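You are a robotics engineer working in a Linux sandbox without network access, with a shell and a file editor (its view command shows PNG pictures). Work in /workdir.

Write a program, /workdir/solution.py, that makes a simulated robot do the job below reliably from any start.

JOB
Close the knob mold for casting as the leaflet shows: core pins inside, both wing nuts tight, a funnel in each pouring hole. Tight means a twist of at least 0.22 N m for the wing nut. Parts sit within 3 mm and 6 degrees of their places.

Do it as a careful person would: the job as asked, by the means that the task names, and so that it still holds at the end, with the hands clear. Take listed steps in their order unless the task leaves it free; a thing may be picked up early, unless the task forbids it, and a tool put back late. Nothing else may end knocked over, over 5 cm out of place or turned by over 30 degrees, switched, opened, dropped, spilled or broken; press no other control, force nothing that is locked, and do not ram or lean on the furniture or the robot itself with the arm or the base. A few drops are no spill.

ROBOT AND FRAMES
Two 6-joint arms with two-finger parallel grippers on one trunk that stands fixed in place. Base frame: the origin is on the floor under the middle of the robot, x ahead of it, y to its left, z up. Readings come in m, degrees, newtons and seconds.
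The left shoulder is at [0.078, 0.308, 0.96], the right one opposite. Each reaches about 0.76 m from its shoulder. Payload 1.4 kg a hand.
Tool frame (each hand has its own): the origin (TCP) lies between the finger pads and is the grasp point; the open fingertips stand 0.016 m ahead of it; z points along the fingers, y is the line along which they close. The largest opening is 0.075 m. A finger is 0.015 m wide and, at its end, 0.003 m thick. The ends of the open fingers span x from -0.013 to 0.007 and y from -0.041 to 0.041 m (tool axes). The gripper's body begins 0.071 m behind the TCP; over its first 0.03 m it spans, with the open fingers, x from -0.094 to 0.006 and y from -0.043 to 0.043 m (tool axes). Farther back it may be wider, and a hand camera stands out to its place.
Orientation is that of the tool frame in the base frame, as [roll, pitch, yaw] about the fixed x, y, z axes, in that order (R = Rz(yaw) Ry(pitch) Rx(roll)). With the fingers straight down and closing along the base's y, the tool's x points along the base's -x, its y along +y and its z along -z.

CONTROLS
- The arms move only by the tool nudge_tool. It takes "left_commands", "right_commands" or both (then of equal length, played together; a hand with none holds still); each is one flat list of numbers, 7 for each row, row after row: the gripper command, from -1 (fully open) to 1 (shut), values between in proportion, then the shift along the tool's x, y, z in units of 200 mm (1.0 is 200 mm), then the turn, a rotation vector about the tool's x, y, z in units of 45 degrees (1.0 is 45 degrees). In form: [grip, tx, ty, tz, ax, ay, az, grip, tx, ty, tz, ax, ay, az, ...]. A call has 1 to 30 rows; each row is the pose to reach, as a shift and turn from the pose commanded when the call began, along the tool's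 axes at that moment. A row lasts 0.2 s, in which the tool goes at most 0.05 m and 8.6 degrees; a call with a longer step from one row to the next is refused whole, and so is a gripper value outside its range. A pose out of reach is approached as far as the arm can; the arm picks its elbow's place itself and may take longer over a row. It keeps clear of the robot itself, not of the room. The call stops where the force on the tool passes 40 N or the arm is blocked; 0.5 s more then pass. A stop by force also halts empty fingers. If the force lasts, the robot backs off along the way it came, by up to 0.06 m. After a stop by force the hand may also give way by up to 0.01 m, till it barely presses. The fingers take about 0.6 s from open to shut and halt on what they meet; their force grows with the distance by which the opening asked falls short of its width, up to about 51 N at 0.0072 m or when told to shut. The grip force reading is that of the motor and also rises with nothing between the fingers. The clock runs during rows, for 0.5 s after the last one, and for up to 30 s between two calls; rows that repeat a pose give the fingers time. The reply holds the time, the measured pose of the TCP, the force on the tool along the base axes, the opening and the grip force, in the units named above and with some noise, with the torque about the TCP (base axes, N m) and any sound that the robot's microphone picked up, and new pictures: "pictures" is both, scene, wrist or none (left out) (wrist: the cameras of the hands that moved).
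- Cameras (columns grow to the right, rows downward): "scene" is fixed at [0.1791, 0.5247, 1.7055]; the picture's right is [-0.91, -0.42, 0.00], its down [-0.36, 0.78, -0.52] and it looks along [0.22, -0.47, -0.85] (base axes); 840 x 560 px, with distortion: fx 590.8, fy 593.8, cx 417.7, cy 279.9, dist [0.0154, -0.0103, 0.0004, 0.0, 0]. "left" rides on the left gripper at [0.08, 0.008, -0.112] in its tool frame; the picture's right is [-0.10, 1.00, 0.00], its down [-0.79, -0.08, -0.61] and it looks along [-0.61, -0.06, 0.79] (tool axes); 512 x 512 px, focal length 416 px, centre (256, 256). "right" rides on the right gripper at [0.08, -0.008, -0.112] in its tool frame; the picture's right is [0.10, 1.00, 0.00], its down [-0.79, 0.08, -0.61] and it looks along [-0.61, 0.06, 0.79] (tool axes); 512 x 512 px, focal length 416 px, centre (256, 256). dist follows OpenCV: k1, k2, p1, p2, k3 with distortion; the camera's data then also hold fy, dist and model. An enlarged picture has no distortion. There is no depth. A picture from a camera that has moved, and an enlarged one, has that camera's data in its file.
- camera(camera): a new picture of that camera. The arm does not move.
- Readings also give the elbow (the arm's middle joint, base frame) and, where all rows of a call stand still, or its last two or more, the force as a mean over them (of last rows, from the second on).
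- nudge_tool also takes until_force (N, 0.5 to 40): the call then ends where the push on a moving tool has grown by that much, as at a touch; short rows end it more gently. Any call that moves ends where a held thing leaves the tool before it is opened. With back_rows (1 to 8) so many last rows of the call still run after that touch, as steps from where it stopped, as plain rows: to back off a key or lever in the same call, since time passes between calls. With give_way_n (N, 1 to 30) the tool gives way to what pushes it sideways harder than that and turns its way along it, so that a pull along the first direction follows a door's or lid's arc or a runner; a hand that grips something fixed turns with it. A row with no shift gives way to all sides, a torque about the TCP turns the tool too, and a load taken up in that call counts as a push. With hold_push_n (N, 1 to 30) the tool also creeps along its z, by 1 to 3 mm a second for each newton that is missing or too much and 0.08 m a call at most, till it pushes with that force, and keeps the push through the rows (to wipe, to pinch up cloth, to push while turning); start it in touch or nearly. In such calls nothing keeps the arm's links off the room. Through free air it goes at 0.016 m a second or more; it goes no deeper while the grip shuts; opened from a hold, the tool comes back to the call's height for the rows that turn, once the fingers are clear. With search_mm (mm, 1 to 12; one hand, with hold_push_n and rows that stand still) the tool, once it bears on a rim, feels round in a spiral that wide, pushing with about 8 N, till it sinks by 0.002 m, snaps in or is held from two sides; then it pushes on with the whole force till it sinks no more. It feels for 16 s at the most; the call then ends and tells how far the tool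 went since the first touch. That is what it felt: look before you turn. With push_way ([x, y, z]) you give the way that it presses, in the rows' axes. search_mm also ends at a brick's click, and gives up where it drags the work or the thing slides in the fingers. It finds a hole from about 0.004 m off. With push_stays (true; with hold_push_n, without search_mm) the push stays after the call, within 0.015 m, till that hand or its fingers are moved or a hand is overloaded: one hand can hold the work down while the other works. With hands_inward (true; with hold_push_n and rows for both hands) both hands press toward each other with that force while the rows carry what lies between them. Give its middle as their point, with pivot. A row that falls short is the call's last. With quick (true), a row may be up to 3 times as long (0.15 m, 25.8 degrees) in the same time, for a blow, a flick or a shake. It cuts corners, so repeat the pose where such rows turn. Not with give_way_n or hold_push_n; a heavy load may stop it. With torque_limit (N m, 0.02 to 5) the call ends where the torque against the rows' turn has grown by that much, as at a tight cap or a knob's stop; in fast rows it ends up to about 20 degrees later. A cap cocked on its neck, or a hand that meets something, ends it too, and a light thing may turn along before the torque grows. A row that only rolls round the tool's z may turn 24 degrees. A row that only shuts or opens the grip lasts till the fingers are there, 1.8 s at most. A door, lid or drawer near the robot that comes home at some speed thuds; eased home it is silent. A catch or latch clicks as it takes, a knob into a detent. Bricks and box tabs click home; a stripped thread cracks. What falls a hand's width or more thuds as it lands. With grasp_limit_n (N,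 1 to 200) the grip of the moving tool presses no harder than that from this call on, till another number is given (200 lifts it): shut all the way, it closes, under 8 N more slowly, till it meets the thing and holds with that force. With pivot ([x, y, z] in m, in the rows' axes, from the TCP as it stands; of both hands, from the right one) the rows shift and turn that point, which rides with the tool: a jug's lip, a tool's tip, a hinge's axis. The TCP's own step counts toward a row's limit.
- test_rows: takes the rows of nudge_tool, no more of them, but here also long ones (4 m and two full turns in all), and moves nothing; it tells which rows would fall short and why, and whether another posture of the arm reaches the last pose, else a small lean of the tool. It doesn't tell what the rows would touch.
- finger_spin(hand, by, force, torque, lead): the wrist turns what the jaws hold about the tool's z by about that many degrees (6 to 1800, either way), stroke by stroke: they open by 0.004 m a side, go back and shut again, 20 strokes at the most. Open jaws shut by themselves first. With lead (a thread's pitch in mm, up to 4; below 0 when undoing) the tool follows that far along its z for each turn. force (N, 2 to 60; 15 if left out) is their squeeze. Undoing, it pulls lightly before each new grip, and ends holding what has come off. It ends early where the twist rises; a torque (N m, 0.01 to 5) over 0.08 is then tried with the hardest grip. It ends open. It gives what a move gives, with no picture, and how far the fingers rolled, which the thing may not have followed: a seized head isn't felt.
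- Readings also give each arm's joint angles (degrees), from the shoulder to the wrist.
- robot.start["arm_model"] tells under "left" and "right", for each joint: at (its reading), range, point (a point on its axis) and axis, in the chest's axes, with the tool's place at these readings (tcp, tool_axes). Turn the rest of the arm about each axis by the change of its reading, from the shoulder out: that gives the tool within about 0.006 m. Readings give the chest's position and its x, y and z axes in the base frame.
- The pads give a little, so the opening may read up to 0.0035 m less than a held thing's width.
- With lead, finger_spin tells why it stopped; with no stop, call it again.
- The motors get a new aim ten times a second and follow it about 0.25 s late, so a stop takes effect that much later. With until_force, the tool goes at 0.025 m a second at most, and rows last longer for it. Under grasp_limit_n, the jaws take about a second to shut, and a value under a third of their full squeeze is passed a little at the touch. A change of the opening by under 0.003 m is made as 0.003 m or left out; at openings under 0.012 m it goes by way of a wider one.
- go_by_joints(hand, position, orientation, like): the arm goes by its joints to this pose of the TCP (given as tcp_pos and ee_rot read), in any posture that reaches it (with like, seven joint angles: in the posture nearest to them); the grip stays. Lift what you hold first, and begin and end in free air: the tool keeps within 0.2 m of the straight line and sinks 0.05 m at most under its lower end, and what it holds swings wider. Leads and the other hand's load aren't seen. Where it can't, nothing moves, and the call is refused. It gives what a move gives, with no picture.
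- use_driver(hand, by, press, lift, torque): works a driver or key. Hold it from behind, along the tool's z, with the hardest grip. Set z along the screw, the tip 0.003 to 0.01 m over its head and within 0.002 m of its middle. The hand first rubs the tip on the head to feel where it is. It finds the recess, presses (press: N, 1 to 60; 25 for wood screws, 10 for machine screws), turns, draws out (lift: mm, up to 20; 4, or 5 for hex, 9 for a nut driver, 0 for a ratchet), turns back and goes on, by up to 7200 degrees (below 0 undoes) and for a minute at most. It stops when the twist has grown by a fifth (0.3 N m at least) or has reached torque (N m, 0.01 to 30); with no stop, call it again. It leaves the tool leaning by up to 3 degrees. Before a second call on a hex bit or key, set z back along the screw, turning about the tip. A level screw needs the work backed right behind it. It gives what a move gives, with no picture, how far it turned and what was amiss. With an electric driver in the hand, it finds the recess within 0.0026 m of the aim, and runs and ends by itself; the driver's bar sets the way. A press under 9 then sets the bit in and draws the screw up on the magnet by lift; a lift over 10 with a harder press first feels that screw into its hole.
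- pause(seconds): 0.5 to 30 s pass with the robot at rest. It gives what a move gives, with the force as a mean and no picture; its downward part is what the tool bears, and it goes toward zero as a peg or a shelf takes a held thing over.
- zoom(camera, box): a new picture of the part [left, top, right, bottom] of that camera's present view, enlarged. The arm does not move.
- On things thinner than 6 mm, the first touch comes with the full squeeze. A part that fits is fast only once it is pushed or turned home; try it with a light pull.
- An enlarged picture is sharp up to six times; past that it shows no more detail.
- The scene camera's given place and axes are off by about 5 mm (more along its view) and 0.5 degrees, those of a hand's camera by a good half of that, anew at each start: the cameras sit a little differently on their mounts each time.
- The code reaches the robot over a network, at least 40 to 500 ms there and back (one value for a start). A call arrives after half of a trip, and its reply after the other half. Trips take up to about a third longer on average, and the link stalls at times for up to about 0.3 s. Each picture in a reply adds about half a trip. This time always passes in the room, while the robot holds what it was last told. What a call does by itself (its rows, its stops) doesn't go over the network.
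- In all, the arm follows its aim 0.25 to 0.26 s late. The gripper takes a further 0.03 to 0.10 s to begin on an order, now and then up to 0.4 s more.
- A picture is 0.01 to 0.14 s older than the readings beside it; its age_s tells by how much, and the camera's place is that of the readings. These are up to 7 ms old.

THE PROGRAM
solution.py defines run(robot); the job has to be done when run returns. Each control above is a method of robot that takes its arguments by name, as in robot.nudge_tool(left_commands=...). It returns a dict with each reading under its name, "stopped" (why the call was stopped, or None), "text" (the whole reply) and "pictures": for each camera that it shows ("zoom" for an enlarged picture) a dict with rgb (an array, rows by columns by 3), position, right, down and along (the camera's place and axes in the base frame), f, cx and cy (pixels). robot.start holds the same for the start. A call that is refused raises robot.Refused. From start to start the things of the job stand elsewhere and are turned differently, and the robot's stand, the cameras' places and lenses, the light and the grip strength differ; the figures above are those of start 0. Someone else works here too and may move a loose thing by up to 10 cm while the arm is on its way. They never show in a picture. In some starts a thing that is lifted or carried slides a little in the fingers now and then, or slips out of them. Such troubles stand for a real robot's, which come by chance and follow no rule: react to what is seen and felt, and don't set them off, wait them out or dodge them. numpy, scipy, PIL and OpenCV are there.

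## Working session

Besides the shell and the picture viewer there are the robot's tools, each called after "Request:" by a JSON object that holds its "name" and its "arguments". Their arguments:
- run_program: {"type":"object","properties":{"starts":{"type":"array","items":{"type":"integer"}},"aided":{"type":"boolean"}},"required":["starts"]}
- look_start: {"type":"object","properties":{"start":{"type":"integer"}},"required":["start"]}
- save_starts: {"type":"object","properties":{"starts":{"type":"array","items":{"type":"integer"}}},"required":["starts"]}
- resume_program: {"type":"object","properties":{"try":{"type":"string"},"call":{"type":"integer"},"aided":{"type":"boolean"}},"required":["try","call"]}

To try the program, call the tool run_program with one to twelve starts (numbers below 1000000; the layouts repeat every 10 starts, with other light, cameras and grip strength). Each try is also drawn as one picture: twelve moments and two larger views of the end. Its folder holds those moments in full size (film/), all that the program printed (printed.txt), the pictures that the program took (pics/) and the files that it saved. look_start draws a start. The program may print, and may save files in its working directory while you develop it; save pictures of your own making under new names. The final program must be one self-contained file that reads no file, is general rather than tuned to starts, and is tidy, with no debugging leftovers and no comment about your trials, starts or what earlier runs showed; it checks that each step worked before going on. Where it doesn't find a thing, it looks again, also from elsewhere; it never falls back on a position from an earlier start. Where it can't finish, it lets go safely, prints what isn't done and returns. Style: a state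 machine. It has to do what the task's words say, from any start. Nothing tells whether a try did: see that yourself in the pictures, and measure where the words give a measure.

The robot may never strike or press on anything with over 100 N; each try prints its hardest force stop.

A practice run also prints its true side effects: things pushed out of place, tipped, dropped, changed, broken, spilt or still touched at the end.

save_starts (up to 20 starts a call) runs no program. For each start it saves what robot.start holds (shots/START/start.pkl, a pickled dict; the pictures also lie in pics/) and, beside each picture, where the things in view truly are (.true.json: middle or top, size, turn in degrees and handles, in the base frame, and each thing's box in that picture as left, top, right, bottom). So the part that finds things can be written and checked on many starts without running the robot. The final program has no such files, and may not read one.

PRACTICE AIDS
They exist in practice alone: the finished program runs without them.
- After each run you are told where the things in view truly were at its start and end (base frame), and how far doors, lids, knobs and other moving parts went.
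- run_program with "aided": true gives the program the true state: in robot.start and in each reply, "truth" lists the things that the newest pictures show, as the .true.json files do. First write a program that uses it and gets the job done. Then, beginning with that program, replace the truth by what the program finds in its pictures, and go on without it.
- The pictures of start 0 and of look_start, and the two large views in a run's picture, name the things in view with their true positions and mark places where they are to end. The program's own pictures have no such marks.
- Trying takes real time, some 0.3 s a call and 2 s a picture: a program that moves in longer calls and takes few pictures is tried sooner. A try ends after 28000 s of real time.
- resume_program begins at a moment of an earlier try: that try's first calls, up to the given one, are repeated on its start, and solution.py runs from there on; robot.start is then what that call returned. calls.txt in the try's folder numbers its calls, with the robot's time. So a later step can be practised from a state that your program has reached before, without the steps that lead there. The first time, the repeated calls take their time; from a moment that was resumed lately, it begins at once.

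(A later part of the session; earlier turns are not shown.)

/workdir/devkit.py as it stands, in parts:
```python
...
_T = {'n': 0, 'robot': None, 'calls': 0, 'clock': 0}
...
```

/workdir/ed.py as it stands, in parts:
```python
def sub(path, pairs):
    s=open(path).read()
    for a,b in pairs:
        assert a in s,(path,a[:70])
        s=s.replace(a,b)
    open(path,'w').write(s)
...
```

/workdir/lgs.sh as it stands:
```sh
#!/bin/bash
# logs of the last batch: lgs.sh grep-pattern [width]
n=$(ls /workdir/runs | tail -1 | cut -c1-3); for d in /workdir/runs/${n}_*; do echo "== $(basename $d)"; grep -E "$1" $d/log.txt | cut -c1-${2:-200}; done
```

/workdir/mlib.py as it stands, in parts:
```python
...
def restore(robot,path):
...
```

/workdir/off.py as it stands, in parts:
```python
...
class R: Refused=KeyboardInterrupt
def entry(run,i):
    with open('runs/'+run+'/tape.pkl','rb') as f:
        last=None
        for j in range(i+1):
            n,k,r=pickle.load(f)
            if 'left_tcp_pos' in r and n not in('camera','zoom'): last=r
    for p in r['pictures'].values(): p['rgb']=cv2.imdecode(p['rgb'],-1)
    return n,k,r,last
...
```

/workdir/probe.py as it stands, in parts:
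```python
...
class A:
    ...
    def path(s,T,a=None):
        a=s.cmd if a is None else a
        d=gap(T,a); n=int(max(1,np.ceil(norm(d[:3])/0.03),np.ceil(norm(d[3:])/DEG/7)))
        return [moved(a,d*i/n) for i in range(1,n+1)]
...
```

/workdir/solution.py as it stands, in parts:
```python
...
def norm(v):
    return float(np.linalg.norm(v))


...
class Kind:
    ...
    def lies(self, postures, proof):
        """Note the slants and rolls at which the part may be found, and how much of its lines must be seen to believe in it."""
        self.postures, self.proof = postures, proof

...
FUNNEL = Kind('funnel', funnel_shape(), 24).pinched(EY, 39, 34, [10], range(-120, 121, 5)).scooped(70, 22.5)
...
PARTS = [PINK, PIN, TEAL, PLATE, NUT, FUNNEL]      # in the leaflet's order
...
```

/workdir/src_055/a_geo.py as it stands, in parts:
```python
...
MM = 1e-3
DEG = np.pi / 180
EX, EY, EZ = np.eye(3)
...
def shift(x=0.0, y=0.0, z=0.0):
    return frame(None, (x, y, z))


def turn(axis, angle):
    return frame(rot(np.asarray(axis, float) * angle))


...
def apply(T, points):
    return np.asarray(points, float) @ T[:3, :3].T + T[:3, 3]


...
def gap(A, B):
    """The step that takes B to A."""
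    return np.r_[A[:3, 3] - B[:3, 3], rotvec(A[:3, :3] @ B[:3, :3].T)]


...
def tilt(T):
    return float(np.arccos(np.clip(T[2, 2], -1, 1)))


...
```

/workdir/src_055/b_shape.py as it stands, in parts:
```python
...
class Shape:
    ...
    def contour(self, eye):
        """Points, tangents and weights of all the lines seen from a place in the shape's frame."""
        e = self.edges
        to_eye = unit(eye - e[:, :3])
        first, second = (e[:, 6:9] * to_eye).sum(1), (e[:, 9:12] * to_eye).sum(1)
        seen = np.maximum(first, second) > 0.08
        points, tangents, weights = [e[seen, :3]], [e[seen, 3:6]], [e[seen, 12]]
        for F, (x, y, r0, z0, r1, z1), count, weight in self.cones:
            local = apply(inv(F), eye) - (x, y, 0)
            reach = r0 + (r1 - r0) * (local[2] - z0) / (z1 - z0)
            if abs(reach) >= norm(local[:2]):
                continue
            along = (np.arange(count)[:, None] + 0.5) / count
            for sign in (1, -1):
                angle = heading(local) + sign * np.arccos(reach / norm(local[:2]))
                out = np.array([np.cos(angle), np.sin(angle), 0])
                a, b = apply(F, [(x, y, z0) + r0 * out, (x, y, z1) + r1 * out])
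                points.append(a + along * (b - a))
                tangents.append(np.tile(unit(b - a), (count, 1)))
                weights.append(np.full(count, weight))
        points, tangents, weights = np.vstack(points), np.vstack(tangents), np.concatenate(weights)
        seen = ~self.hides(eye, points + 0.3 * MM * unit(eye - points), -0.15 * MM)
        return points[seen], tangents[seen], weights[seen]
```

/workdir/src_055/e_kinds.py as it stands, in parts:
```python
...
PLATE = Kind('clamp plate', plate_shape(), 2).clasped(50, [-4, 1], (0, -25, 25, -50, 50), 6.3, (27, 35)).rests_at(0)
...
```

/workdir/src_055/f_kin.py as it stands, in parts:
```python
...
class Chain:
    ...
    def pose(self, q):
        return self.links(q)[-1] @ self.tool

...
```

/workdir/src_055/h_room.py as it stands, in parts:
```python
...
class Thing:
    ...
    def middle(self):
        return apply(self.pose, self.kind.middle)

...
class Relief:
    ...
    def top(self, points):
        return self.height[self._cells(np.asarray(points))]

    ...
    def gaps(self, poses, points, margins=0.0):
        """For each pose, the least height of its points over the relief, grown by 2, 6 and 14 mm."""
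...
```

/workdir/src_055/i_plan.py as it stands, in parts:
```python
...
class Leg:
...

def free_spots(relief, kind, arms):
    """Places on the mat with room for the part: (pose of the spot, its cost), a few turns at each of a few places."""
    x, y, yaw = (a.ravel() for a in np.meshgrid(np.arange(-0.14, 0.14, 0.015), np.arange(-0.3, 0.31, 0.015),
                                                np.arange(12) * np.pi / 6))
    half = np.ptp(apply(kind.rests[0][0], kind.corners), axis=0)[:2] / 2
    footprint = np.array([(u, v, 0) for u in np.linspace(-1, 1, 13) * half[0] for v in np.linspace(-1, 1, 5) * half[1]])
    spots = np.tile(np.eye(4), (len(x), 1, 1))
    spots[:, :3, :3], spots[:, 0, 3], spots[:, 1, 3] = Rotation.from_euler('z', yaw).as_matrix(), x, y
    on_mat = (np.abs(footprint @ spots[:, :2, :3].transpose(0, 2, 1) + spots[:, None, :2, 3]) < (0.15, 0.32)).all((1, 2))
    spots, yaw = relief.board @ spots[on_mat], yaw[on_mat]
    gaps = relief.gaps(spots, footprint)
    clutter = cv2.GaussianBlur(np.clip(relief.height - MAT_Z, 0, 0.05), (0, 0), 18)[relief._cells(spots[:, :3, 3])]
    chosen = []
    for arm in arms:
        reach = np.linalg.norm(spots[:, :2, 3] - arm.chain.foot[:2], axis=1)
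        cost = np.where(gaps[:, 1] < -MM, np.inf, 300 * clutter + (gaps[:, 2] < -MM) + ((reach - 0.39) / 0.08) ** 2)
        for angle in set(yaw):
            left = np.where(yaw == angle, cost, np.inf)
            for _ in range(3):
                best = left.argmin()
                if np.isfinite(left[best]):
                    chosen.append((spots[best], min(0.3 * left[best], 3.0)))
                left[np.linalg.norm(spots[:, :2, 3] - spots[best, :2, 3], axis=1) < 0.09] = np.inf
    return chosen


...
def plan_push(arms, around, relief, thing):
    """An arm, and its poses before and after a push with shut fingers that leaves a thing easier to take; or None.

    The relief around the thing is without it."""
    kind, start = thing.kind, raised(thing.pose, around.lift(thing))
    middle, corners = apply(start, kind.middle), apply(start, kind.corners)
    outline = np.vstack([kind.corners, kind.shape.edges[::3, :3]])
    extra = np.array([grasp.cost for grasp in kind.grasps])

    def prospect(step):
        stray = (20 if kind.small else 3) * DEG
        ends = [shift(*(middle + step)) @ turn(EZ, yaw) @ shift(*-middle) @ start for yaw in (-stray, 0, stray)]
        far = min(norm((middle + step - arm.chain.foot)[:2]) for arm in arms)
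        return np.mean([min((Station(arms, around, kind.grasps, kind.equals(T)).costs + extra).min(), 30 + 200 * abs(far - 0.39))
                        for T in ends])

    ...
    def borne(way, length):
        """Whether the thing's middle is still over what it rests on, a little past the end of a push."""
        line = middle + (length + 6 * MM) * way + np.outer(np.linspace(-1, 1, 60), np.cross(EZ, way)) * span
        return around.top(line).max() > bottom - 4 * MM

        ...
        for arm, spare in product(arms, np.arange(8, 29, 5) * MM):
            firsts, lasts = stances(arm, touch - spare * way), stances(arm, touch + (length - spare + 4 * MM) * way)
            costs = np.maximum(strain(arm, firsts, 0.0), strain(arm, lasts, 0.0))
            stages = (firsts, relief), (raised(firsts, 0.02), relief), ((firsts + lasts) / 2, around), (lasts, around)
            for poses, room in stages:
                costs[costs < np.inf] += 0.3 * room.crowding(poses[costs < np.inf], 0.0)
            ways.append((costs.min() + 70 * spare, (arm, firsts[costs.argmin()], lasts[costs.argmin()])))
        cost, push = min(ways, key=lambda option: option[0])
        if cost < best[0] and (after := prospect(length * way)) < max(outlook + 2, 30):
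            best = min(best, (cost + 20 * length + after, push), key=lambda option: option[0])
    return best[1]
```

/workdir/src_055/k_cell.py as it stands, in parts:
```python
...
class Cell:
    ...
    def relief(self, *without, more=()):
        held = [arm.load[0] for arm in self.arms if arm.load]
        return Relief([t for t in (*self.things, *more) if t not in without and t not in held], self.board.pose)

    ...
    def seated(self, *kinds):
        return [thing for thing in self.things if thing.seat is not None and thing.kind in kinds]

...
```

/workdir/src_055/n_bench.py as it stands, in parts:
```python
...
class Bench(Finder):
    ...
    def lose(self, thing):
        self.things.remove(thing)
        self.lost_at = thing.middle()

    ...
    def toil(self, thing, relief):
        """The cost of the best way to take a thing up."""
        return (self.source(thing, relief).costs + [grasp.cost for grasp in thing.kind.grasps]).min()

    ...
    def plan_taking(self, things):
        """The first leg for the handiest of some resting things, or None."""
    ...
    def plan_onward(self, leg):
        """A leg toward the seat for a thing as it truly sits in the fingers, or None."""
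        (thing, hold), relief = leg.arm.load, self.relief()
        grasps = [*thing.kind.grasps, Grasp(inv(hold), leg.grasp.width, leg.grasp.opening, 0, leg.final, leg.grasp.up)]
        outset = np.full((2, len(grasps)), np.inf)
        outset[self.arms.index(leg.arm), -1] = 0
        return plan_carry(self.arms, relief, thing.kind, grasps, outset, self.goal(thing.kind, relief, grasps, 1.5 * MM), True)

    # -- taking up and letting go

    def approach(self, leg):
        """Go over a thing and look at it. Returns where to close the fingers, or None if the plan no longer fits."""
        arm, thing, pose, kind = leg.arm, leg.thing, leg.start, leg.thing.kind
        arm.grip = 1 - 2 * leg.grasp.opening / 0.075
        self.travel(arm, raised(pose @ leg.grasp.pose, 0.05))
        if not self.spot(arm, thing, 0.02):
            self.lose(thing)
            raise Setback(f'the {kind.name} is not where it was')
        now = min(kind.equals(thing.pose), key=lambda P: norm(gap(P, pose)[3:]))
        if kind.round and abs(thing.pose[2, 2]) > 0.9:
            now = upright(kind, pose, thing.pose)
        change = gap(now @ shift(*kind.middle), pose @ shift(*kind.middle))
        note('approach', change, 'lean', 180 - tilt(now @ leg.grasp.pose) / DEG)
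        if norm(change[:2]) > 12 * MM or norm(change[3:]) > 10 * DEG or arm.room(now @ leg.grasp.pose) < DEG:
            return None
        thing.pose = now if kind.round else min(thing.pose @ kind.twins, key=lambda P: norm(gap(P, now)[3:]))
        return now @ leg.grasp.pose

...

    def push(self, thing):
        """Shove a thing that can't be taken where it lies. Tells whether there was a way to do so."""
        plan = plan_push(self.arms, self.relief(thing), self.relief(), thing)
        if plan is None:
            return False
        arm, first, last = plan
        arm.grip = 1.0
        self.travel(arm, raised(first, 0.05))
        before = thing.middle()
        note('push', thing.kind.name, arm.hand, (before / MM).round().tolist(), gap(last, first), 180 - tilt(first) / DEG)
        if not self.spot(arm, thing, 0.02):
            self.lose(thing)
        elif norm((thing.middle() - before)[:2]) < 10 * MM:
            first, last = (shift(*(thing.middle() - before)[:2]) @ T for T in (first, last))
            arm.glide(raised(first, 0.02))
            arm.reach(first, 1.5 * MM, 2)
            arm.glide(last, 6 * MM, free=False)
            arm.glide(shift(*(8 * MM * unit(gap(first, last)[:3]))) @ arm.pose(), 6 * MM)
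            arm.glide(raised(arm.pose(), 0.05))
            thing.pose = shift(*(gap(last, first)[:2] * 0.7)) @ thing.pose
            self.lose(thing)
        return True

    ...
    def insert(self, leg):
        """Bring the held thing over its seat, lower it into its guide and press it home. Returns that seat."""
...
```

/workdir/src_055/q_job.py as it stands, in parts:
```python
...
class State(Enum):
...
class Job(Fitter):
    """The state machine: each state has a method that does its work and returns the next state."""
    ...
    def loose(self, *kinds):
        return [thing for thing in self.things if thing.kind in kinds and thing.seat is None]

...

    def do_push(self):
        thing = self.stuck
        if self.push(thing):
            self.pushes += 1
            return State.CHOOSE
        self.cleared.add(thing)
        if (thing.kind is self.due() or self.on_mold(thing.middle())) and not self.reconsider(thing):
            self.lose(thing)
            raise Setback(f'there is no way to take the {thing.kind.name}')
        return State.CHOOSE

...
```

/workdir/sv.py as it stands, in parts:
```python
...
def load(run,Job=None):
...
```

```bash
cd /workdir && python3 - <<'E'
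import json,glob
for f in glob.glob('shots/162/pics/*.true.json'):
    d=json.load(open(f)); 
    items=d if isinstance(d,list) else d.get('things',d)
    for t in (items if isinstance(items,list) else items.items()):
        s=str(t)
        if any(k in s for k in('leaflet','plate','board','riser')): print(f[-20:],s[:230])
E
sed -n 88,100p src/l_find.py; cat mk.sh; cat main.py | head -80; cat off.py | head -40; grep -n -A14 'def leaflet_shape\|def board_shape' src/c_parts.py; grep -n -A16 'def relief' src/k_cell.py
```

```text
/000_scene.true.json {'name': 'clamp plate', 'centre': [0.635, -0.105, 0.766], 'size': [0.2, 0.05, 0.01], 'yaw': -90.0, 'tilt': 0, 'foot_top_z': [0.761, 0.771], 'box': [358, 278, 464, 323]}
/000_scene.true.json {'name': 'mold project board', 'centre': [0.535, 0.085, 0.755], 'size': [0.66, 0.32, 0.03], 'yaw': -90.0, 'tilt': 0, 'foot_top_z': [0.74, 0.77], 'box': [76, 287, 609, 545]}
/000_right.true.json {'name': 'clamp plate', 'centre': [0.635, -0.105, 0.766], 'size': [0.2, 0.05, 0.01], 'yaw': -90.0, 'tilt': 0, 'foot_top_z': [0.761, 0.771], 'box': [137, 323, 311, 378]}
/000_right.true.json {'name': 'mold project board', 'centre': [0.535, 0.085, 0.755], 'size': [0.66, 0.32, 0.03], 'yaw': -90.0, 'tilt': 0, 'foot_top_z': [0.74, 0.77], 'box': [94, 106, 512, 382]}
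s/000_left.true.json {'name': 'clamp plate', 'centre': [0.635, -0.105, 0.766], 'size': [0.2, 0.05, 0.01], 'yaw': -90.0, 'tilt': 0, 'foot_top_z': [0.761, 0.771], 'box': [152, 349, 231, 381]}
s/000_left.true.json {'name': 'mold project board', 'centre': [0.535, 0.085, 0.755], 'size': [0.66, 0.32, 0.03], 'yaw': -90.0, 'tilt': 0, 'foot_top_z': [0.74, 0.77], 'box': [0, 156, 512, 382]}
        best = merit.argmax()
        note('leaflet', merit[best], x[best, 0], y[best, 0], yaw[best, 0])
        if merit[best] > 0.05:
            self.leaflet.pose = table @ shift(x[best, 0], y[best, 0]) @ turn(EZ, yaw[best, 0] * DEG)

    def unexplained(self, view, on_things=False):
        """The pixels that show the table's working area, or what lies on it, and nothing that is known."""
        pixels = np.stack(np.meshgrid(*(np.arange(2, n, 4) for n in view.size)), -1).reshape(-1, 2)
        points = view.on_level(pixels, MAT_Z + 2 * MM)
        kept = view.screens
        view.screens = [screen for screen in kept if not on_things or not isinstance(screen[0], Thing)] \
            + [(t, t.shape, t.pose, 0.0) for t in (self.leaflet, self.board)[:1 if on_things else 2]]
        free = (np.abs(apply(inv(self.board.pose), points)[:, :2]) < self.AREA).all(1) & view.shows(points, border=0)
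#!/bin/bash
cd /workdir && cat src/[a-y]_*.py devkit.py mlib.py "$@" > solution.py && python3 -c "import solution"
_run=Job.run
def _wrap(name):
    f=getattr(Job,name)
    def g(self):
        save(self,'c%d'%_T['calls']) if name in('do_choose',) and not _T.get('replay') else None
        return f(self)
    setattr(Job,name,g)
_wrap('do_choose')
def run(robot):
    robot=Spy(robot)
    if RESUME: job=restore(robot,RESUME); job.state=State.CHOOSE; job.run()
    else: Job(robot).run()
    note('END')
RESUME=None
"""offline: job,arm,view = at(run, offset, state_call, call)"""
import os; os.environ['OMP_NUM_THREADS']='1'
import pickle,cv2,numpy as np
import solution as S
from solution import *
from PIL import Image
S.note=lambda *w,when=True: when and print('  note',' '.join(S._f(x) for x in w))
class R: Refused=KeyboardInterrupt
def entry(run,i):
    with open('runs/'+run+'/tape.pkl','rb') as f:
        last=None
        for j in range(i+1):
            n,k,r=pickle.load(f)
            if 'left_tcp_pos' in r and n not in('camera','zoom'): last=r
    for p in r['pictures'].values(): p['rgb']=cv2.imdecode(p['rgb'],-1)
    return n,k,r,last
def at(run,offset,state,call):
    n,k,r,last=entry(run,call-offset)
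    rb=R(); rb.start=last; job=restore(rb,'runs/%s/state_c%d.pkl'%(run,state))
    arm=[a for a in job.arms if a.hand==k['camera']][0]
    view=View(list(r['pictures'].values())[0],arm.pose()@arm.mount); view.screens.append((arm,gripper_solids(arm.opening()),arm.pose(),MM))
    return job,arm,view
def draw(view,items):
    img=view.rgb.copy()
    for col,(shape,T) in zip([(255,0,0),(0,255,0),(255,255,0),(0,0,255)],items):
        for u,v in view.project(apply(T,view.visible(shape,T)[0])): cv2.circle(img,(int(u*16),int(v*16)),11,col,-1,cv2.LINE_AA,4)
    return Image.fromarray(img)
66:def board_shape():
67-    """The work board with its two racks and the plate's rests; the origin is the middle of its mat."""
68-    shape = Shape(5).solid([(x, y, z) for x in (-160, 160) for y in (-330, 330) for z in (-11, 0)])
69-    mat = [(-159, -329), (159, -329), (159, 329), (-159, 329)]
70-    for a, b in zip(mat, mat[1:] + mat[:1]):
71-        shape.line((*a, 0), (*b, 0), EZ, EZ)
72-    shape.spacing = 3
73-    shape.box(110, 35, 0, 18.5, -65, -270).ring(-30, -270, 18.5, 5.8).ring(-100, -270, 18.5, 5.8)
74-    shape.box(100, 28, 0, 10.5, -80, 160).ring(-50, 160, 10.5, 4.8).ring(-110, 160, 10.5, 4.8)
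75-    return shape.box(70, 10, 0, 10, 100, -135, foot=0).box(70, 10, 0, 10, 100, -245, foot=0)
76-
77-
78:def leaflet_shape():
79-    """The leaflet on its prop, with some room at its sides; the origin is the middle of its lower edge."""
80-    return Shape().solid([(x, y, z) for x, z in ((0, 0), (193, 0), (134, 265)) for y in (-235, 235)])
81-
82-
83-# ---------------------------------------------------------------- the gripper (millimetres, tool frame)
84-
85-def finger_lines(opening):
86-    """The fingers' outlines as the hand's own camera sees them."""
87-    shape = Shape(1.5)
88-    inner = np.array([(5.5, 0, 14.5), (-5.6, 0, 14), (-18.7, 0.3, 0.5), (-51.1, 2.4, -36.5)])
89-    outer = np.array([(5.5, 2.9, 14.5), (8.2, 6.2, -15.7), (9.1, 17.3, -43.5)])
90-    for side in (-1, 1):
91-        near, far = ((line + (0, opening / MM / 2, 0)) * (1, side, 1) for line in (inner, outer))
92-        for a, b in zip(near, near[1:]):
17:    def relief(self, *without, more=()):
18-        held = [arm.load[0] for arm in self.arms if arm.load]
19-        return Relief([t for t in (*self.things, *more) if t not in without and t not in held], self.board.pose)
20-
21-    def missing(self):
22-        """The kinds of which a part is still to be found."""
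23-        return [kind for kind in PARTS if sum(thing.kind is kind for thing in self.things) < len(kind.seats)]
24-
25-    def screen(self, view, *without):
26-        """Note in a view which things may hide others."""
27-        view.screens = [screen for screen in view.screens if not isinstance(screen[0], Thing)] \
28-            + [(t, t.shape, t.pose, 0.7 * MM) for t in self.things if t not in (self.board, self.leaflet, *without)]
29-        return view
30-
31-    # -- moving
32-
33-    def route(self, arm, T, relief):
```

```bash
cd /workdir/runs/056_start162/pics && ls | grep png | awk -F_ '$1<100' | tr '\n' ' '; cd /workdir; grep -h 'leaflet' runs/05[0-5]*/log.txt | grep -v SETB | awk '{print $4,$5,$6,$7}' | sort -n | awk '{printf "%s/%s/%s/%s  ", $1,$2,$3,$4}'
```

```text
000_left.png 000_right.png 000_scene.png 004_left.png 010_left.png 013_left.png 016_left.png 019_left.png 023_left.png 026_left.png 032_right.png 035_right.png 038_right.png 041_right.png 044_right.png 047_right.png 050_right.png 053_right.png 055_right.png 057_right.png 060_right.png 066_left.png 068_left.png 070_left.png 073_left.png 076_left.png 077_zoom.png 079_left.png 080_zoom.png 081_zoom.png 083_zoom.png 086_left.png 087_zoom.png 088_zoom.png 089_zoom.png 091_zoom.png 093_left.png 094_zoom.png 097_left.png 098_zoom.png 099_zoom.png 0.188/0.242/-0.02/5  0.188/0.242/-0.03/5  0.188/0.244/-0.03/5  0.192/0.214/0.06/-1  0.194/0.242/-0.02/5  0.195/0.216/0.06/0  0.195/0.22/-0.07/-3  0.202/0.214/0.05/0  0.203/0.242/-0.02/5  0.21/0.222/-0.06/-3  0.214/0.214/0.05/0  0.217/0.222/-0.07/-3  0.22/0.214/0.05/0  0.225/0.188/0.01/1  0.225/0.192/0.09/-2  0.226/0.194/0.09/-1  0.226/0.212/-0.1/7  0.228/0.21/-0.1/7  0.228/0.212/-0.1/7  0.23/0.192/0.09/-2  0.23/0.222/-0.06/-3  0.232/0.194/0.09/-2  0.233/0.192/0.09/-1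  0.233/0.192/0.09/-2  0.233/0.236/-0.01/2  0.235/0.188/0.01/1  0.241/0.21/-0.1/7  0.242/0.236/-0.01/2  0.243/0.228/-0.05/-5  0.244/0.188/0.01/1  0.244/0.224/-0.05/-3  0.246/0.236/-0.01/2  0.247/0.236/-0.02/2  0.248/0.23/-0.04/-4  0.251/0.236/-0.01/2  0.256/0.228/-0.05/-4  0.256/0.228/-0.05/-5  0.258/0.186/0.01/0  0.259/0.242/-0.1/6  0.261/0.186/0.01/0  0.262/0.224/-0.05/-3  0.266/0.24/-0.08/4  0.267/0.238/-0.07/4  0.269/0.242/-0.11/6  0.27/0.242/-0.11/5  0.27/0.244/-0.11/6  0.272/0.24/-0.08/3  0.273/0.24/-0.08/3  0.273/0.24/-0.09/3  0.274/0.242/-0.11/6  0.279/0.244/-0.11/6  0.281/0.24/-0.09/4  0.283/0.222/-0.05/-3  0.283/0.242/-0.11/6  
```

```bash
cd /workdir && ./mk.sh main.py && nproc && ls runs/055_start152 runs/053_start132 runs/052_start122 runs/051_start112 runs/050_start102 | grep -E 'state_c(2[0-9][0-9]|5[89][0-9])|:' | tr '\n' ' '; grep -n -A22 'def restore' devkit.py mlib.py | cut -d- -f3- | head -40; grep -E 'plan clamp|push ' runs/051_start112/log.txt runs/050_start102/log.txt runs/049_start92/log.txt runs/047_start82/log.txt| cut -c1-170 | head -20
cat > /tmp/pp.py <<'E'
import sys; sys.path.insert(0,'/workdir')
from off import *
def load(run,c):
    n,k,r,last=entry(run,c)
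    rb=R(); rb.start=last; return restore(rb,'runs/%s/state_c%d.pkl'%(run,c))
if __name__=='__main__':
    job=load('055_start142',218)
    pl=job.loose(PLATE)[0]
    print([(t.kind.name,(t.middle()/MM).round().tolist()) for t in job.things])
    P0=pl.pose.copy()
    for dx in (0,-10,-15,-20,-25,-30):
        row=[]
        for dy in (20,10,0,-10,-20,-30,-40):
            pl.pose=shift(dx*MM,dy*MM)@P0
            row.append(job.toil(pl,job.relief(pl)))
        print(dx,np.round(row,1))
E
time python3 /tmp/pp.py
```

```text
2
runs/050_start102: state_c202.pkl state_c240.pkl state_c249.pkl state_c251.pkl state_c282.pkl state_c299.pkl runs/051_start112: runs/052_start122: state_c207.pkl state_c216.pkl state_c218.pkl state_c239.pkl state_c248.pkl state_c258.pkl state_c266.pkl state_c275.pkl state_c277.pkl state_c286.pkl state_c288.pkl state_c291.pkl state_c295.pkl runs/053_start132: state_c246.pkl state_c256.pkl state_c258.pkl state_c292.pkl state_c583.pkl runs/055_start152: state_c229.pkl state_c270.pkl state_c594.pkl mlib.py:9:def restore(robot,path):
    import os
    st=pickle.load(open(path,'rb')); now=robot.start; robot.start=st['start'] or pickle.load(open(os.path.dirname(path)+'/state_start.pkl','rb')); cell=Job(robot); cell.things=[]
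    K={k.name:k for k in (PINK,TEAL,PLATE,PIN,FUNNEL,NUT,BASE,BOARD,LEAFLET)}
    for n,p,s in st['things']: t=Thing(K[n],p); t.seat=s; cell.things.append(t)
    cell.base=[t for t in cell.things if t.kind is BASE][0]; cell.board=[t for t in cell.things if t.kind is BOARD][0]
    cell.leaflet=[t for t in cell.things if t.kind is LEAFLET][0]; keep=cell.leaflet.pose; cell.place_board(cell.board.pose); cell.leaflet.pose=keep
    for a,d,l in zip(cell.arms,st['arms'],st['load']): a.__dict__.update(d); a.aim=a.aim-d.get('droop',0); a.reply=now; a.load=(cell.things[l[0]],l[1]) if l else None
    cell.working={a for a,w in zip(cell.arms,st['working']) if w}; _T['calls']=st['calls']
    cell.__dict__.update(st.get('job',{})); cell.run_in={cell.things[i] for i in st.get('run_in',[])}; cell.grasped=[(cell.arms[i],T) for i,T in st.get('grasped',[])]
    return cell
runs/050_start102/log.txt:[243 612s] push clamp plate right [635.0, -113.0, 759.0] [-17. 0.1 0. 0. 0. 0. ] 32
runs/050_start102/log.txt:[251 623s] plan clamp plate right 8.48 True w 0.05 lean put 36.7 part tilt 0.156
runs/049_start92/log.txt:[210 494s] push clamp plate right [636.0, -114.0, 762.0] [-23. 0.3 0. 0. 0. 0. ] 32
runs/049_start92/log.txt:[219 503s] plan clamp plate right 7.58 True w 0.05 lean put 36.5 part tilt 0.257
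runs/047_start82/log.txt:[319 686s] push clamp plate right [635.0, -115.0, 761.0] [-17. 0.1 0. 0. 0. 0. ] 32
runs/047_start82/log.txt:[329 706s] push clamp plate right [629.0, -120.0, 761.0] [-0.7 -54. 0. 0. 0. 0. ] 40
runs/047_start82/log.txt:[353 760s] push clamp plate right [627.0, -142.0, 764.0] [-23. 0.5 0. 0. 0. 0. ] 32
runs/047_start82/log.txt:[363 784s] push clamp plate right [620.0, -142.0, 764.0] [-17. 0.8 0. 0. 0. 0. ] 32
runs/047_start82/log.txt:[372 812s] push clamp plate right [614.0, -142.0, 764.0] [-16.9 1.5 0. 0. 0. 0. ] 24
runs/047_start82/log.txt:[381 822s] plan clamp plate right 17.8 False w 0.05 lean put 35 part tilt 0
runs/047_start82/log.txt:[395 846s] plan clamp plate left 2.68 True w 0.05 lean put 26.9 part tilt 0.168
[('clamp base', [531.0, 78.0, 799.0]), ('board', [536.0, 76.0, 755.0]), ('leaflet', [856.0, 15.0, 872.0]), ('pink mold half', [531.0, 78.0, 782.0]), ('teal mold half', [531.0, 77.0, 805.0]), ('clamp plate', [637.0, -114.0, 761.0]), ('core pin', [531.0, 54.0, 791.0]), ('wing nut', [389.0, -80.0, 760.0]), ('wing nut', [380.0, -147.0, 759.0]), ('funnel', [565.0, -185.0, 770.0]), ('funnel', [365.0, 96.0, 766.0]), ('core pin', [531.0, 102.0, 790.0])]
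0 [inf inf inf inf inf inf inf]
-10 [8.1 7.6 6.5 7.1 8.4 8.2 8.4]
-15 [5.8 5.2 4.8 6.1 6.1 6.9 7.7]
-20 [4.5 4.3 4.2 4.5 4.8 6.2 6.5]
-25 [4.1 4.2 4.  3.8 4.4 5.4 6. ]
-30 [3.7 3.8 3.7 3.7 4.2 5.2 5.1]
real	0m12.321s
user	0m10.271s
sys	0m2.013s
```

```bash
cd /workdir && cat > /tmp/pp2.py <<'E'
import sys; sys.path.insert(0,'/workdir'); sys.path.insert(0,'/tmp')
from pp import *
import inspect,solution as S
src=inspect.getsource(S.plan_push)
src=src.replace("            continue\n","            print('    skip',round(angle/DEG),length,inside,round(around.gaps(path, outline)[:, 0].min()/MM,1),borne(way,length)) if abs(way[0]+1)<.1 else None\n            continue\n")
src=src.replace("        if cost < best[0] and","        print('    cand',round(angle/DEG),length,round(cost,1),round(prospect(length*way),1),'outlook',round(outlook,1)) if np.isfinite(cost) or abs(way[0]+1)<.1 else None\n        if cost < best[0] and")
exec(src,S.__dict__)
job=load('055_start142',218)
pl=job.loose(PLATE)[0]; P0=pl.pose.copy()
for dx,dy,yaw in ((0,0,0),(-3,0,0),(-3,-3,2),(-2,-40,2)):
    m=apply(P0,PLATE.middle)
    pl.pose=shift(dx*MM,dy*MM)@shift(*m)@turn(EZ,yaw*DEG)@shift(*-m)@P0
    print(dx,dy,yaw,job.toil(pl,job.relief(pl)))
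    r=S.plan_push(job.arms,job.relief(pl),job.relief(),pl)
    print('  ->',r and (gap(r[2],r[1])[:3]/MM).round(), r and (r[1][:3,3]/MM).round(), r and 180-tilt(r[1])/DEG)
E
time python3 /tmp/pp2.py; cd runs/056_start162/pics; python3 - <<'E'
import json
for n in ('279_right','282_right','291_right','293_zoom','302_right','304_zoom'):
    d=json.load(open(n+'.json')); print(n,{k:(v if not isinstance(v,list) else [round(x,3) for x in v]) for k,v in d.items() if k in('position','along')})
E
```

```text
0 0 0 inf
    cand 90 0.05 3.5 54.8 outlook 73.1
    cand 180 0.013 2.4 5.8 outlook 73.1
    cand 180 0.019 2.4 4.6 outlook 73.1
    skip 180 0.025 True -31.2 True
    skip 180 0.05 True -31.5 True
    cand 270 0.05 4.6 70.4 outlook 73.1
    cand 360 0.013 1.3 75.6 outlook 73.1
    cand 360 0.019 1.6 76.8 outlook 73.1
    cand 360 0.025 1.6 77.9 outlook 73.1
  -> [-23.   0.   0.] [ 672. -117.  773.] 32.0
-3 0 0 inf
    cand 90 0.05 3.5 53.7 outlook 51.0
    cand 180 0.013 2.3 5.0 outlook 51.0
    cand 180 0.019 2.3 4.2 outlook 51.0
    skip 180 0.025 True -31.2 True
    skip 180 0.05 True -31.5 True
    cand 270 0.05 4.9 49.6 outlook 51.0
    cand 360 0.013 1.3 75.0 outlook 51.0
    cand 360 0.019 1.5 76.2 outlook 51.0
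    cand 360 0.025 1.6 77.3 outlook 51.0
  -> [-23.   0.   0.] [ 669. -117.  773.] 32.0
-3 -3 2 inf
    cand 92 0.05 2.6 54.0 outlook 72.4
    cand 182 0.013 2.3 6.2 outlook 72.4
    cand 182 0.019 2.3 4.9 outlook 72.4
    skip 182 0.025 True -31.3 True
    skip 182 0.05 True -31.5 True
    cand 272 0.05 6.1 70.0 outlook 72.4
    cand 362 0.013 1.3 74.9 outlook 72.4
    cand 362 0.019 1.4 76.0 outlook 72.4
    cand 362 0.025 1.6 77.2 outlook 72.4
  -> [-23.  -1.   0.] [ 669. -118.  773.] 32.0
-2 -40 2 inf
    cand 182 0.013 2.7 8.8 outlook 70.5
    cand 182 0.019 2.7 6.7 outlook 70.5
    skip 182 0.025 True -31.3 True
    skip 182 0.05 True -31.4 True
    cand 272 0.013 3.5 70.0 outlook 70.5
    cand 272 0.019 5.0 69.8 outlook 70.5
    cand 362 0.013 4.1 73.1 outlook 70.5
    cand 362 0.019 4.4 74.3 outlook 70.5
    cand 362 0.025 4.4 75.4 outlook 70.5
  -> [-23.  -1.   0.] [ 670. -155.  772.] 32.0
279_right {'position': [0.501, -0.11, 1.033], 'along': [0.428, -0.316, -0.847]}
282_right {'position': [0.641, -0.23, 0.922], 'along': [0.243, 0.711, -0.66]}
291_right {'position': [0.519, -0.151, 1.041], 'along': [0.287, 0.239, -0.927]}
293_zoom {'position': [0.486, -0.035, 0.865], 'along': [0.97, 0.14, -0.199]}
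302_right {'position': [0.522, -0.171, 1.041], 'along': [0.285, 0.237, -0.929]}
304_zoom {'position': [0.483, -0.036, 0.862], 'along': [0.966, 0.138, -0.218]}
real	1m1.003s
user	0m55.177s
sys	0m1.403s
```

```bash
cd /workdir && python3 - <<'E'
from ed import *
sub('src/i_plan.py',[
('''def free_spots(relief, kind, arms):''','''class Push:
    """One shove: the arm, its poses before and after, and whether the part can then be taken."""

    def __init__(self, arm, first, last, frees):
        self.arm, self.first, self.last, self.frees = arm, first, last, frees


def free_spots(relief, kind, arms):'''),
('''    """An arm, and its poses before and after a push with shut fingers that leaves a thing easier to take; or None.
''','''    """A push with shut fingers that leaves a thing easier to take, or None.
'''),
('''            best = min(best, (cost + 20 * length + after, push), key=lambda option: option[0])''',
 '''            best = min(best, (cost + 20 * length + after, Push(*push, after < 30)), key=lambda option: option[0])'''),
])
sub('src/n_bench.py',[
('''    # -- taking up and letting go
''','''    def plan_pushing(self, thing, *without):
        return plan_push(self.arms, self.relief(thing, *without), self.relief(*without), thing)

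    # -- taking up and letting go
'''),
('''    def push(self, thing):
        """Shove a thing that can't be taken where it lies. Tells whether there was a way to do so."""
        plan = plan_push(self.arms, self.relief(thing), self.relief(), thing)
        if plan is None:
            return False
        arm, first, last = plan
''','''    def push(self, thing, plan):
        """Shove a thing that can't be taken where it lies. It has to be found anew afterwards."""
        arm, first, last = plan.arm, plan.first, plan.last
'''),
('''            self.lose(thing)
        return True

    # -- putting in''','''            self.lose(thing)

    # -- putting in'''),
])
sub('src/q_job.py',[
('''    def do_push(self):
        thing = self.stuck
        if self.push(thing):
            self.pushes += 1
''','''    def barring(self, thing):
        """The loose parts without which a thing could be pushed to where it can be taken."""
        near = [other for other in self.loose(*PARTS) if other is not thing and norm(other.middle() - thing.middle()) < 0.15]
        return [other for other in near if (plan := self.plan_pushing(thing, other)) and plan.frees]

    def do_push(self):
        thing, plan = self.stuck, self.plan_pushing(self.stuck)
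        self.leg = None if plan and plan.frees else self.plan_taking(self.barring(thing))
        if self.leg:
            return State.TAKE
        if plan:
            self.push(thing, plan)
            self.pushes += 1
'''),
])
E
./mk.sh main.py && grep -n 'self.push(\|plan_push' solution.py && cat > /tmp/pp3.py <<'E'
import sys,time; sys.path.insert(0,'/workdir'); sys.path.insert(0,'/tmp')
from pp import *
job=load('055_start142',218)
pl=job.loose(PLATE)[0]; P0=pl.pose.copy()
fu=max(job.loose(FUNNEL),key=lambda t:t.middle()[0]); fu.pose=shift(5*MM)@fu.pose
job.push=lambda t,p: print('  PUSH',(gap(p.last,p.first)[:3]/MM).round(),p.frees)
for dx,dy,yaw in ((0,0,0),(-3,0,0),(-3,-40,2)):
    m=apply(P0,PLATE.middle)
    pl.pose=shift(dx*MM,dy*MM)@shift(*m)@turn(EZ,yaw*DEG)@shift(*-m)@P0
    t=time.time(); job.stuck=pl; s=job.do_push(); print(dx,dy,yaw,s,job.leg and (job.leg.thing.kind.name,(job.leg.end[:3,3]/MM).round()),round(time.time()-t))
E
python3 /tmp/pp3.py; python3 -c "
import pickle; print(pickle.load(open('shots/162/start.pkl','rb'))['left_tcp_pos'])"
```

```text
1278:def plan_push(arms, around, relief, thing):
2060:    def plan_pushing(self, thing, *without):
2061:        return plan_push(self.arms, self.relief(thing, *without), self.relief(*without), thing)
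2561:        return [other for other in near if (plan := self.plan_pushing(thing, other)) and plan.frees]
2564:        thing, plan = self.stuck, self.plan_pushing(self.stuck)
2569:            self.push(thing, plan)
  PUSH [-17.   0.   0.] True
0 0 0 State.CHOOSE None 6
  note plan funnel right 10.2 False w 0.034 lean put 40 part tilt 70
-3 0 0 State.TAKE ('funnel', array([434., 167., 756.])) 17
  PUSH [-17.  -0.   0.] True
-3 -40 2 State.CHOOSE None 6
[0.254, 0.0976, 1.0045]
```

```bash
cd /workdir && cat > main_t.py <<'E'
_choose=Job.do_choose
def _stop(self):
    return State.FINISH if self.seated(PLATE) else _choose(self)
Job.do_choose=_stop
_plan_push=plan_push
def _strict(arms,around,relief,thing):
    p=_plan_push(arms,around,relief,thing)
    if p and thing.kind is PLATE and _T.get('force') and around.top([thing.middle()+(-0.07,-0.07,0)]).max()>0.775 : p.frees=False
    return p
plan_push=_strict
_run0=run
def run(robot):
    _T['force']=abs(robot.start['left_tcp_pos'][0]-0.254)>1e-4 or abs(robot.start['left_tcp_pos'][1]-0.0976)>1e-4
    _run0(robot)
E
./mk.sh main.py main_t.py && cat > /tmp/pp4.py <<'E'
import sys,time; sys.path.insert(0,'/workdir'); sys.path.insert(0,'/tmp')
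from pp import *
job=load('055_start142',218); S._T['force']=True
job.push=lambda t,p: print('  PUSH')
job.stuck=job.loose(PLATE)[0]; print(job.do_push())
E
python3 /tmp/pp4.py
```

```text
  note plan funnel right 10.2 False w 0.034 lean put 40 part tilt 70
State.TAKE
```

Request:
{"name": "run_program", "arguments": {"starts": [162,82], "aided": true}}

```text
start 162: the program ran to its end; ended at 738 s after 358 calls; force stops 0; side effects: none; picture: runs/058_start162/film.png
truly, at the start (base frame, m): pink mold half middle [0.411, 0.344, 0.765], turned 24.0 degrees; teal mold half middle [0.641, 0.076, 0.765], turned -86.0 degrees; clamp plate middle [0.635, -0.105, 0.766], turned -90.0 degrees; core pin middle [0.507, 0.29, 0.766], turned -55.0 degrees; small funnel middle [0.363, 0.1, 0.762], turned 158.0 degrees; core pin middle [0.383, -0.014, 0.766], turned -57.0 degrees; small funnel middle [0.568, -0.176, 0.773], turned -63.0 degrees; wing nut middle [0.389, -0.072, 0.759], turned -121.0 degrees; wing nut middle [0.38, -0.139, 0.759], turned -114.0 degrees; clamp base middle [0.525, 0.085, 0.795], turned -90.0 degrees; mold project board middle [0.535, 0.085, 0.755], turned -90.0 degrees
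truly, at the end (base frame, m): pink mold half middle [0.525, 0.085, 0.78], turned -90.0 degrees; teal mold half middle [0.525, 0.085, 0.804], turned -90.0 degrees; clamp plate middle [0.526, 0.086, 0.823], turned -90.0 degrees; small funnel middle [0.363, 0.1, 0.762], turned 158.0 degrees; small funnel middle [0.408, 0.168, 0.763], turned 162.0 degrees; wing nut middle [0.391, -0.07, 0.759], turned -121.0 degrees; wing nut middle [0.381, -0.137, 0.759], turned -114.0 degrees
Not done: 2 x wing nut not in place, 2 x funnel not in place, wing nuts not tight. Last trouble: the mold is not where it was.

start 82: the program ran to its end; ended at 1335 s after 604 calls; force stops 0; side effects: none; picture: runs/058_start82/film.png
truly, at the start (base frame, m): pink mold half middle [0.411, 0.344, 0.765], turned 24.0 degrees; teal mold half middle [0.641, 0.076, 0.765], turned -86.0 degrees; clamp plate middle [0.635, -0.105, 0.766], turned -90.0 degrees; core pin middle [0.507, 0.29, 0.766], turned -55.0 degrees; small funnel middle [0.363, 0.1, 0.762], turned 158.0 degrees; core pin middle [0.383, -0.014, 0.766], turned -57.0 degrees; small funnel middle [0.568, -0.176, 0.773], turned -63.0 degrees; wing nut middle [0.389, -0.072, 0.759], turned -121.0 degrees; wing nut middle [0.38, -0.139, 0.759], turned -114.0 degrees; clamp base middle [0.525, 0.085, 0.795], turned -90.0 degrees; mold project board middle [0.535, 0.085, 0.755], turned -90.0 degrees
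truly, at the end (base frame, m): pink mold half middle [0.526, 0.084, 0.78], turned -90.0 degrees; teal mold half middle [0.526, 0.085, 0.804], turned -90.0 degrees; clamp plate middle [0.526, 0.086, 0.823], turned -90.0 degrees; small funnel middle [0.363, 0.1, 0.762], turned 158.0 degrees; core pin middle [0.526, 0.108, 0.789], turned -124.0 degrees; small funnel middle [0.409, 0.161, 0.763], turned 126.0 degrees; wing nut middle [0.391, -0.07, 0.759], turned -121.0 degrees; wing nut middle [0.381, -0.137, 0.759], turned -114.0 degrees
Not done: 2 x wing nut not in place, 2 x funnel not in place, wing nuts not tight. Last trouble: the fingers did not get to the core pin.
```

```bash
cd /workdir; ./lgs.sh 'SETBACK|ODD|push |plan ' 150
```

```text
== 058_start162
[85 249s] plan pink mold half left 0.644 True w 0.056 lean put 20 part tilt 0
[126 310s] plan core pin left 0.589 True w 0.012 lean put 14.8 part tilt 0.39
[155 346s] plan core pin left 1.01 True w 0.012 lean put 19.9 part tilt 0.152
[184 381s] plan teal mold half left 10.6 True w 0.056 lean put 37.1 part tilt 0.328
[213 435s] SETBACK INSERT the teal mold half sits oddly in the fingers
[227 458s] plan teal mold half left 5.37 True w 0.056 lean put 36.9 part tilt 0.524
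[243 488s] SETBACK INSERT the mold is not where it was
[261 517s] plan teal mold half left 4.66 True w 0.056 lean put 35.7 part tilt 0.521
[291 588s] push clamp plate right [634.0, -117.0, 760.0] [-17. 0.2 0. 0. 0. 0. ] 32
[300 598s] plan funnel right 10.2 False w 0.034 lean put 40 part tilt 70
[317 661s] push clamp plate right [627.0, -117.0, 765.0] [-23. 0.1 0. 0. 0. 0. ] 32
[326 670s] plan clamp plate right 6.69 True w 0.05 lean put 36.6 part tilt 0.171
== 058_start82
[180 537s] plan pink mold half left 0.648 True w 0.056 lean put 20 part tilt 0
[182 543s] plan pink mold half left 0.682 True w 0.056 lean put 20 part tilt 0
[184 547s] SETBACK TAKE the pink mold half is not where it was
[325 927s] plan pink mold half left 0.621 True w 0.056 lean put 20 part tilt 0
[354 975s] plan core pin left 0.635 True w 0.012 lean put 14.8 part tilt 0.379
[383 1010s] plan core pin left 0.805 True w 0.012 lean put 20.3 part tilt 0.322
[389 1019s] SETBACK TAKE the fingers did not get to the core pin
[390 1020s] plan core pin left 1.15 True w 0.012 lean put 14.9 part tilt 0.322
[492 1118s] plan teal mold half left 9.79 True w 0.056 lean put 36.8 part tilt 0.736
[544 1191s] plan funnel right 10.2 False w 0.034 lean put 40 part tilt 70
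[564 1262s] push clamp plate right [635.0, -115.0, 762.0] [-29. 0.2 0. 0. 0. 0. ] 32
[573 1271s] plan clamp plate right 6.92 True w 0.05 lean put 36.6 part tilt 0.176
```

```bash
cd /workdir && rm -rf src_059 && cp -r src src_059 && python3 final.py && python3 -c "import solution" && python3 -m pyflakes solution.py 2>&1 | head -5; grep -cE 'note\(|trace\(|tally\(|truth|RESUME|open\(|imwrite|pickle|_T\[' solution.py; diff solution_056.py solution.py; cp solution.py solution_059.py
```

```text
2639 lines
python3.13: No module named pyflakes
0
1225a1226,1232
> class Push:
>     """One shove: the arm, its poses before and after, and whether the part can then be taken."""
> 
>     def __init__(self, arm, first, last, frees):
>         self.arm, self.first, self.last, self.frees = arm, first, last, frees
> 
> 
1278c1285
<     """An arm, and its poses before and after a push with shut fingers that leaves a thing easier to take; or None.
---
>     """A push with shut fingers that leaves a thing easier to take, or None.
1328c1335
<             best = min(best, (cost + 20 * length + after, push), key=lambda option: option[0])
---
>             best = min(best, (cost + 20 * length + after, Push(*push, after < 30)), key=lambda option: option[0])
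2034a2042,2044
>     def plan_pushing(self, thing, *without):
>         return plan_push(self.arms, self.relief(thing, *without), self.relief(*without), thing)
> 
2138,2143c2148,2150
<     def push(self, thing):
<         """Shove a thing that can't be taken where it lies. Tells whether there was a way to do so."""
<         plan = plan_push(self.arms, self.relief(thing), self.relief(), thing)
<         if plan is None:
<             return False
<         arm, first, last = plan
---
>     def push(self, thing, plan):
>         """Shove a thing that can't be taken where it lies. It has to be found anew afterwards."""
>         arm, first, last = plan.arm, plan.first, plan.last
2158d2164
<         return True
2512a2519,2523
>     def barring(self, thing):
>         """The loose parts without which a thing could be pushed to where it can be taken."""
>         near = [other for other in self.loose(*PARTS) if other is not thing and norm(other.middle() - thing.middle()) < 0.15]
>         return [other for other in near if (plan := self.plan_pushing(thing, other)) and plan.frees]
> 
2514,2515c2525,2530
<         thing = self.stuck
<         if self.push(thing):
---
>         thing, plan = self.stuck, self.plan_pushing(self.stuck)
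>         self.leg = None if plan and plan.frees else self.plan_taking(self.barring(thing))
>         if self.leg:
>             return State.TAKE
>         if plan:
>             self.push(thing, plan)
```

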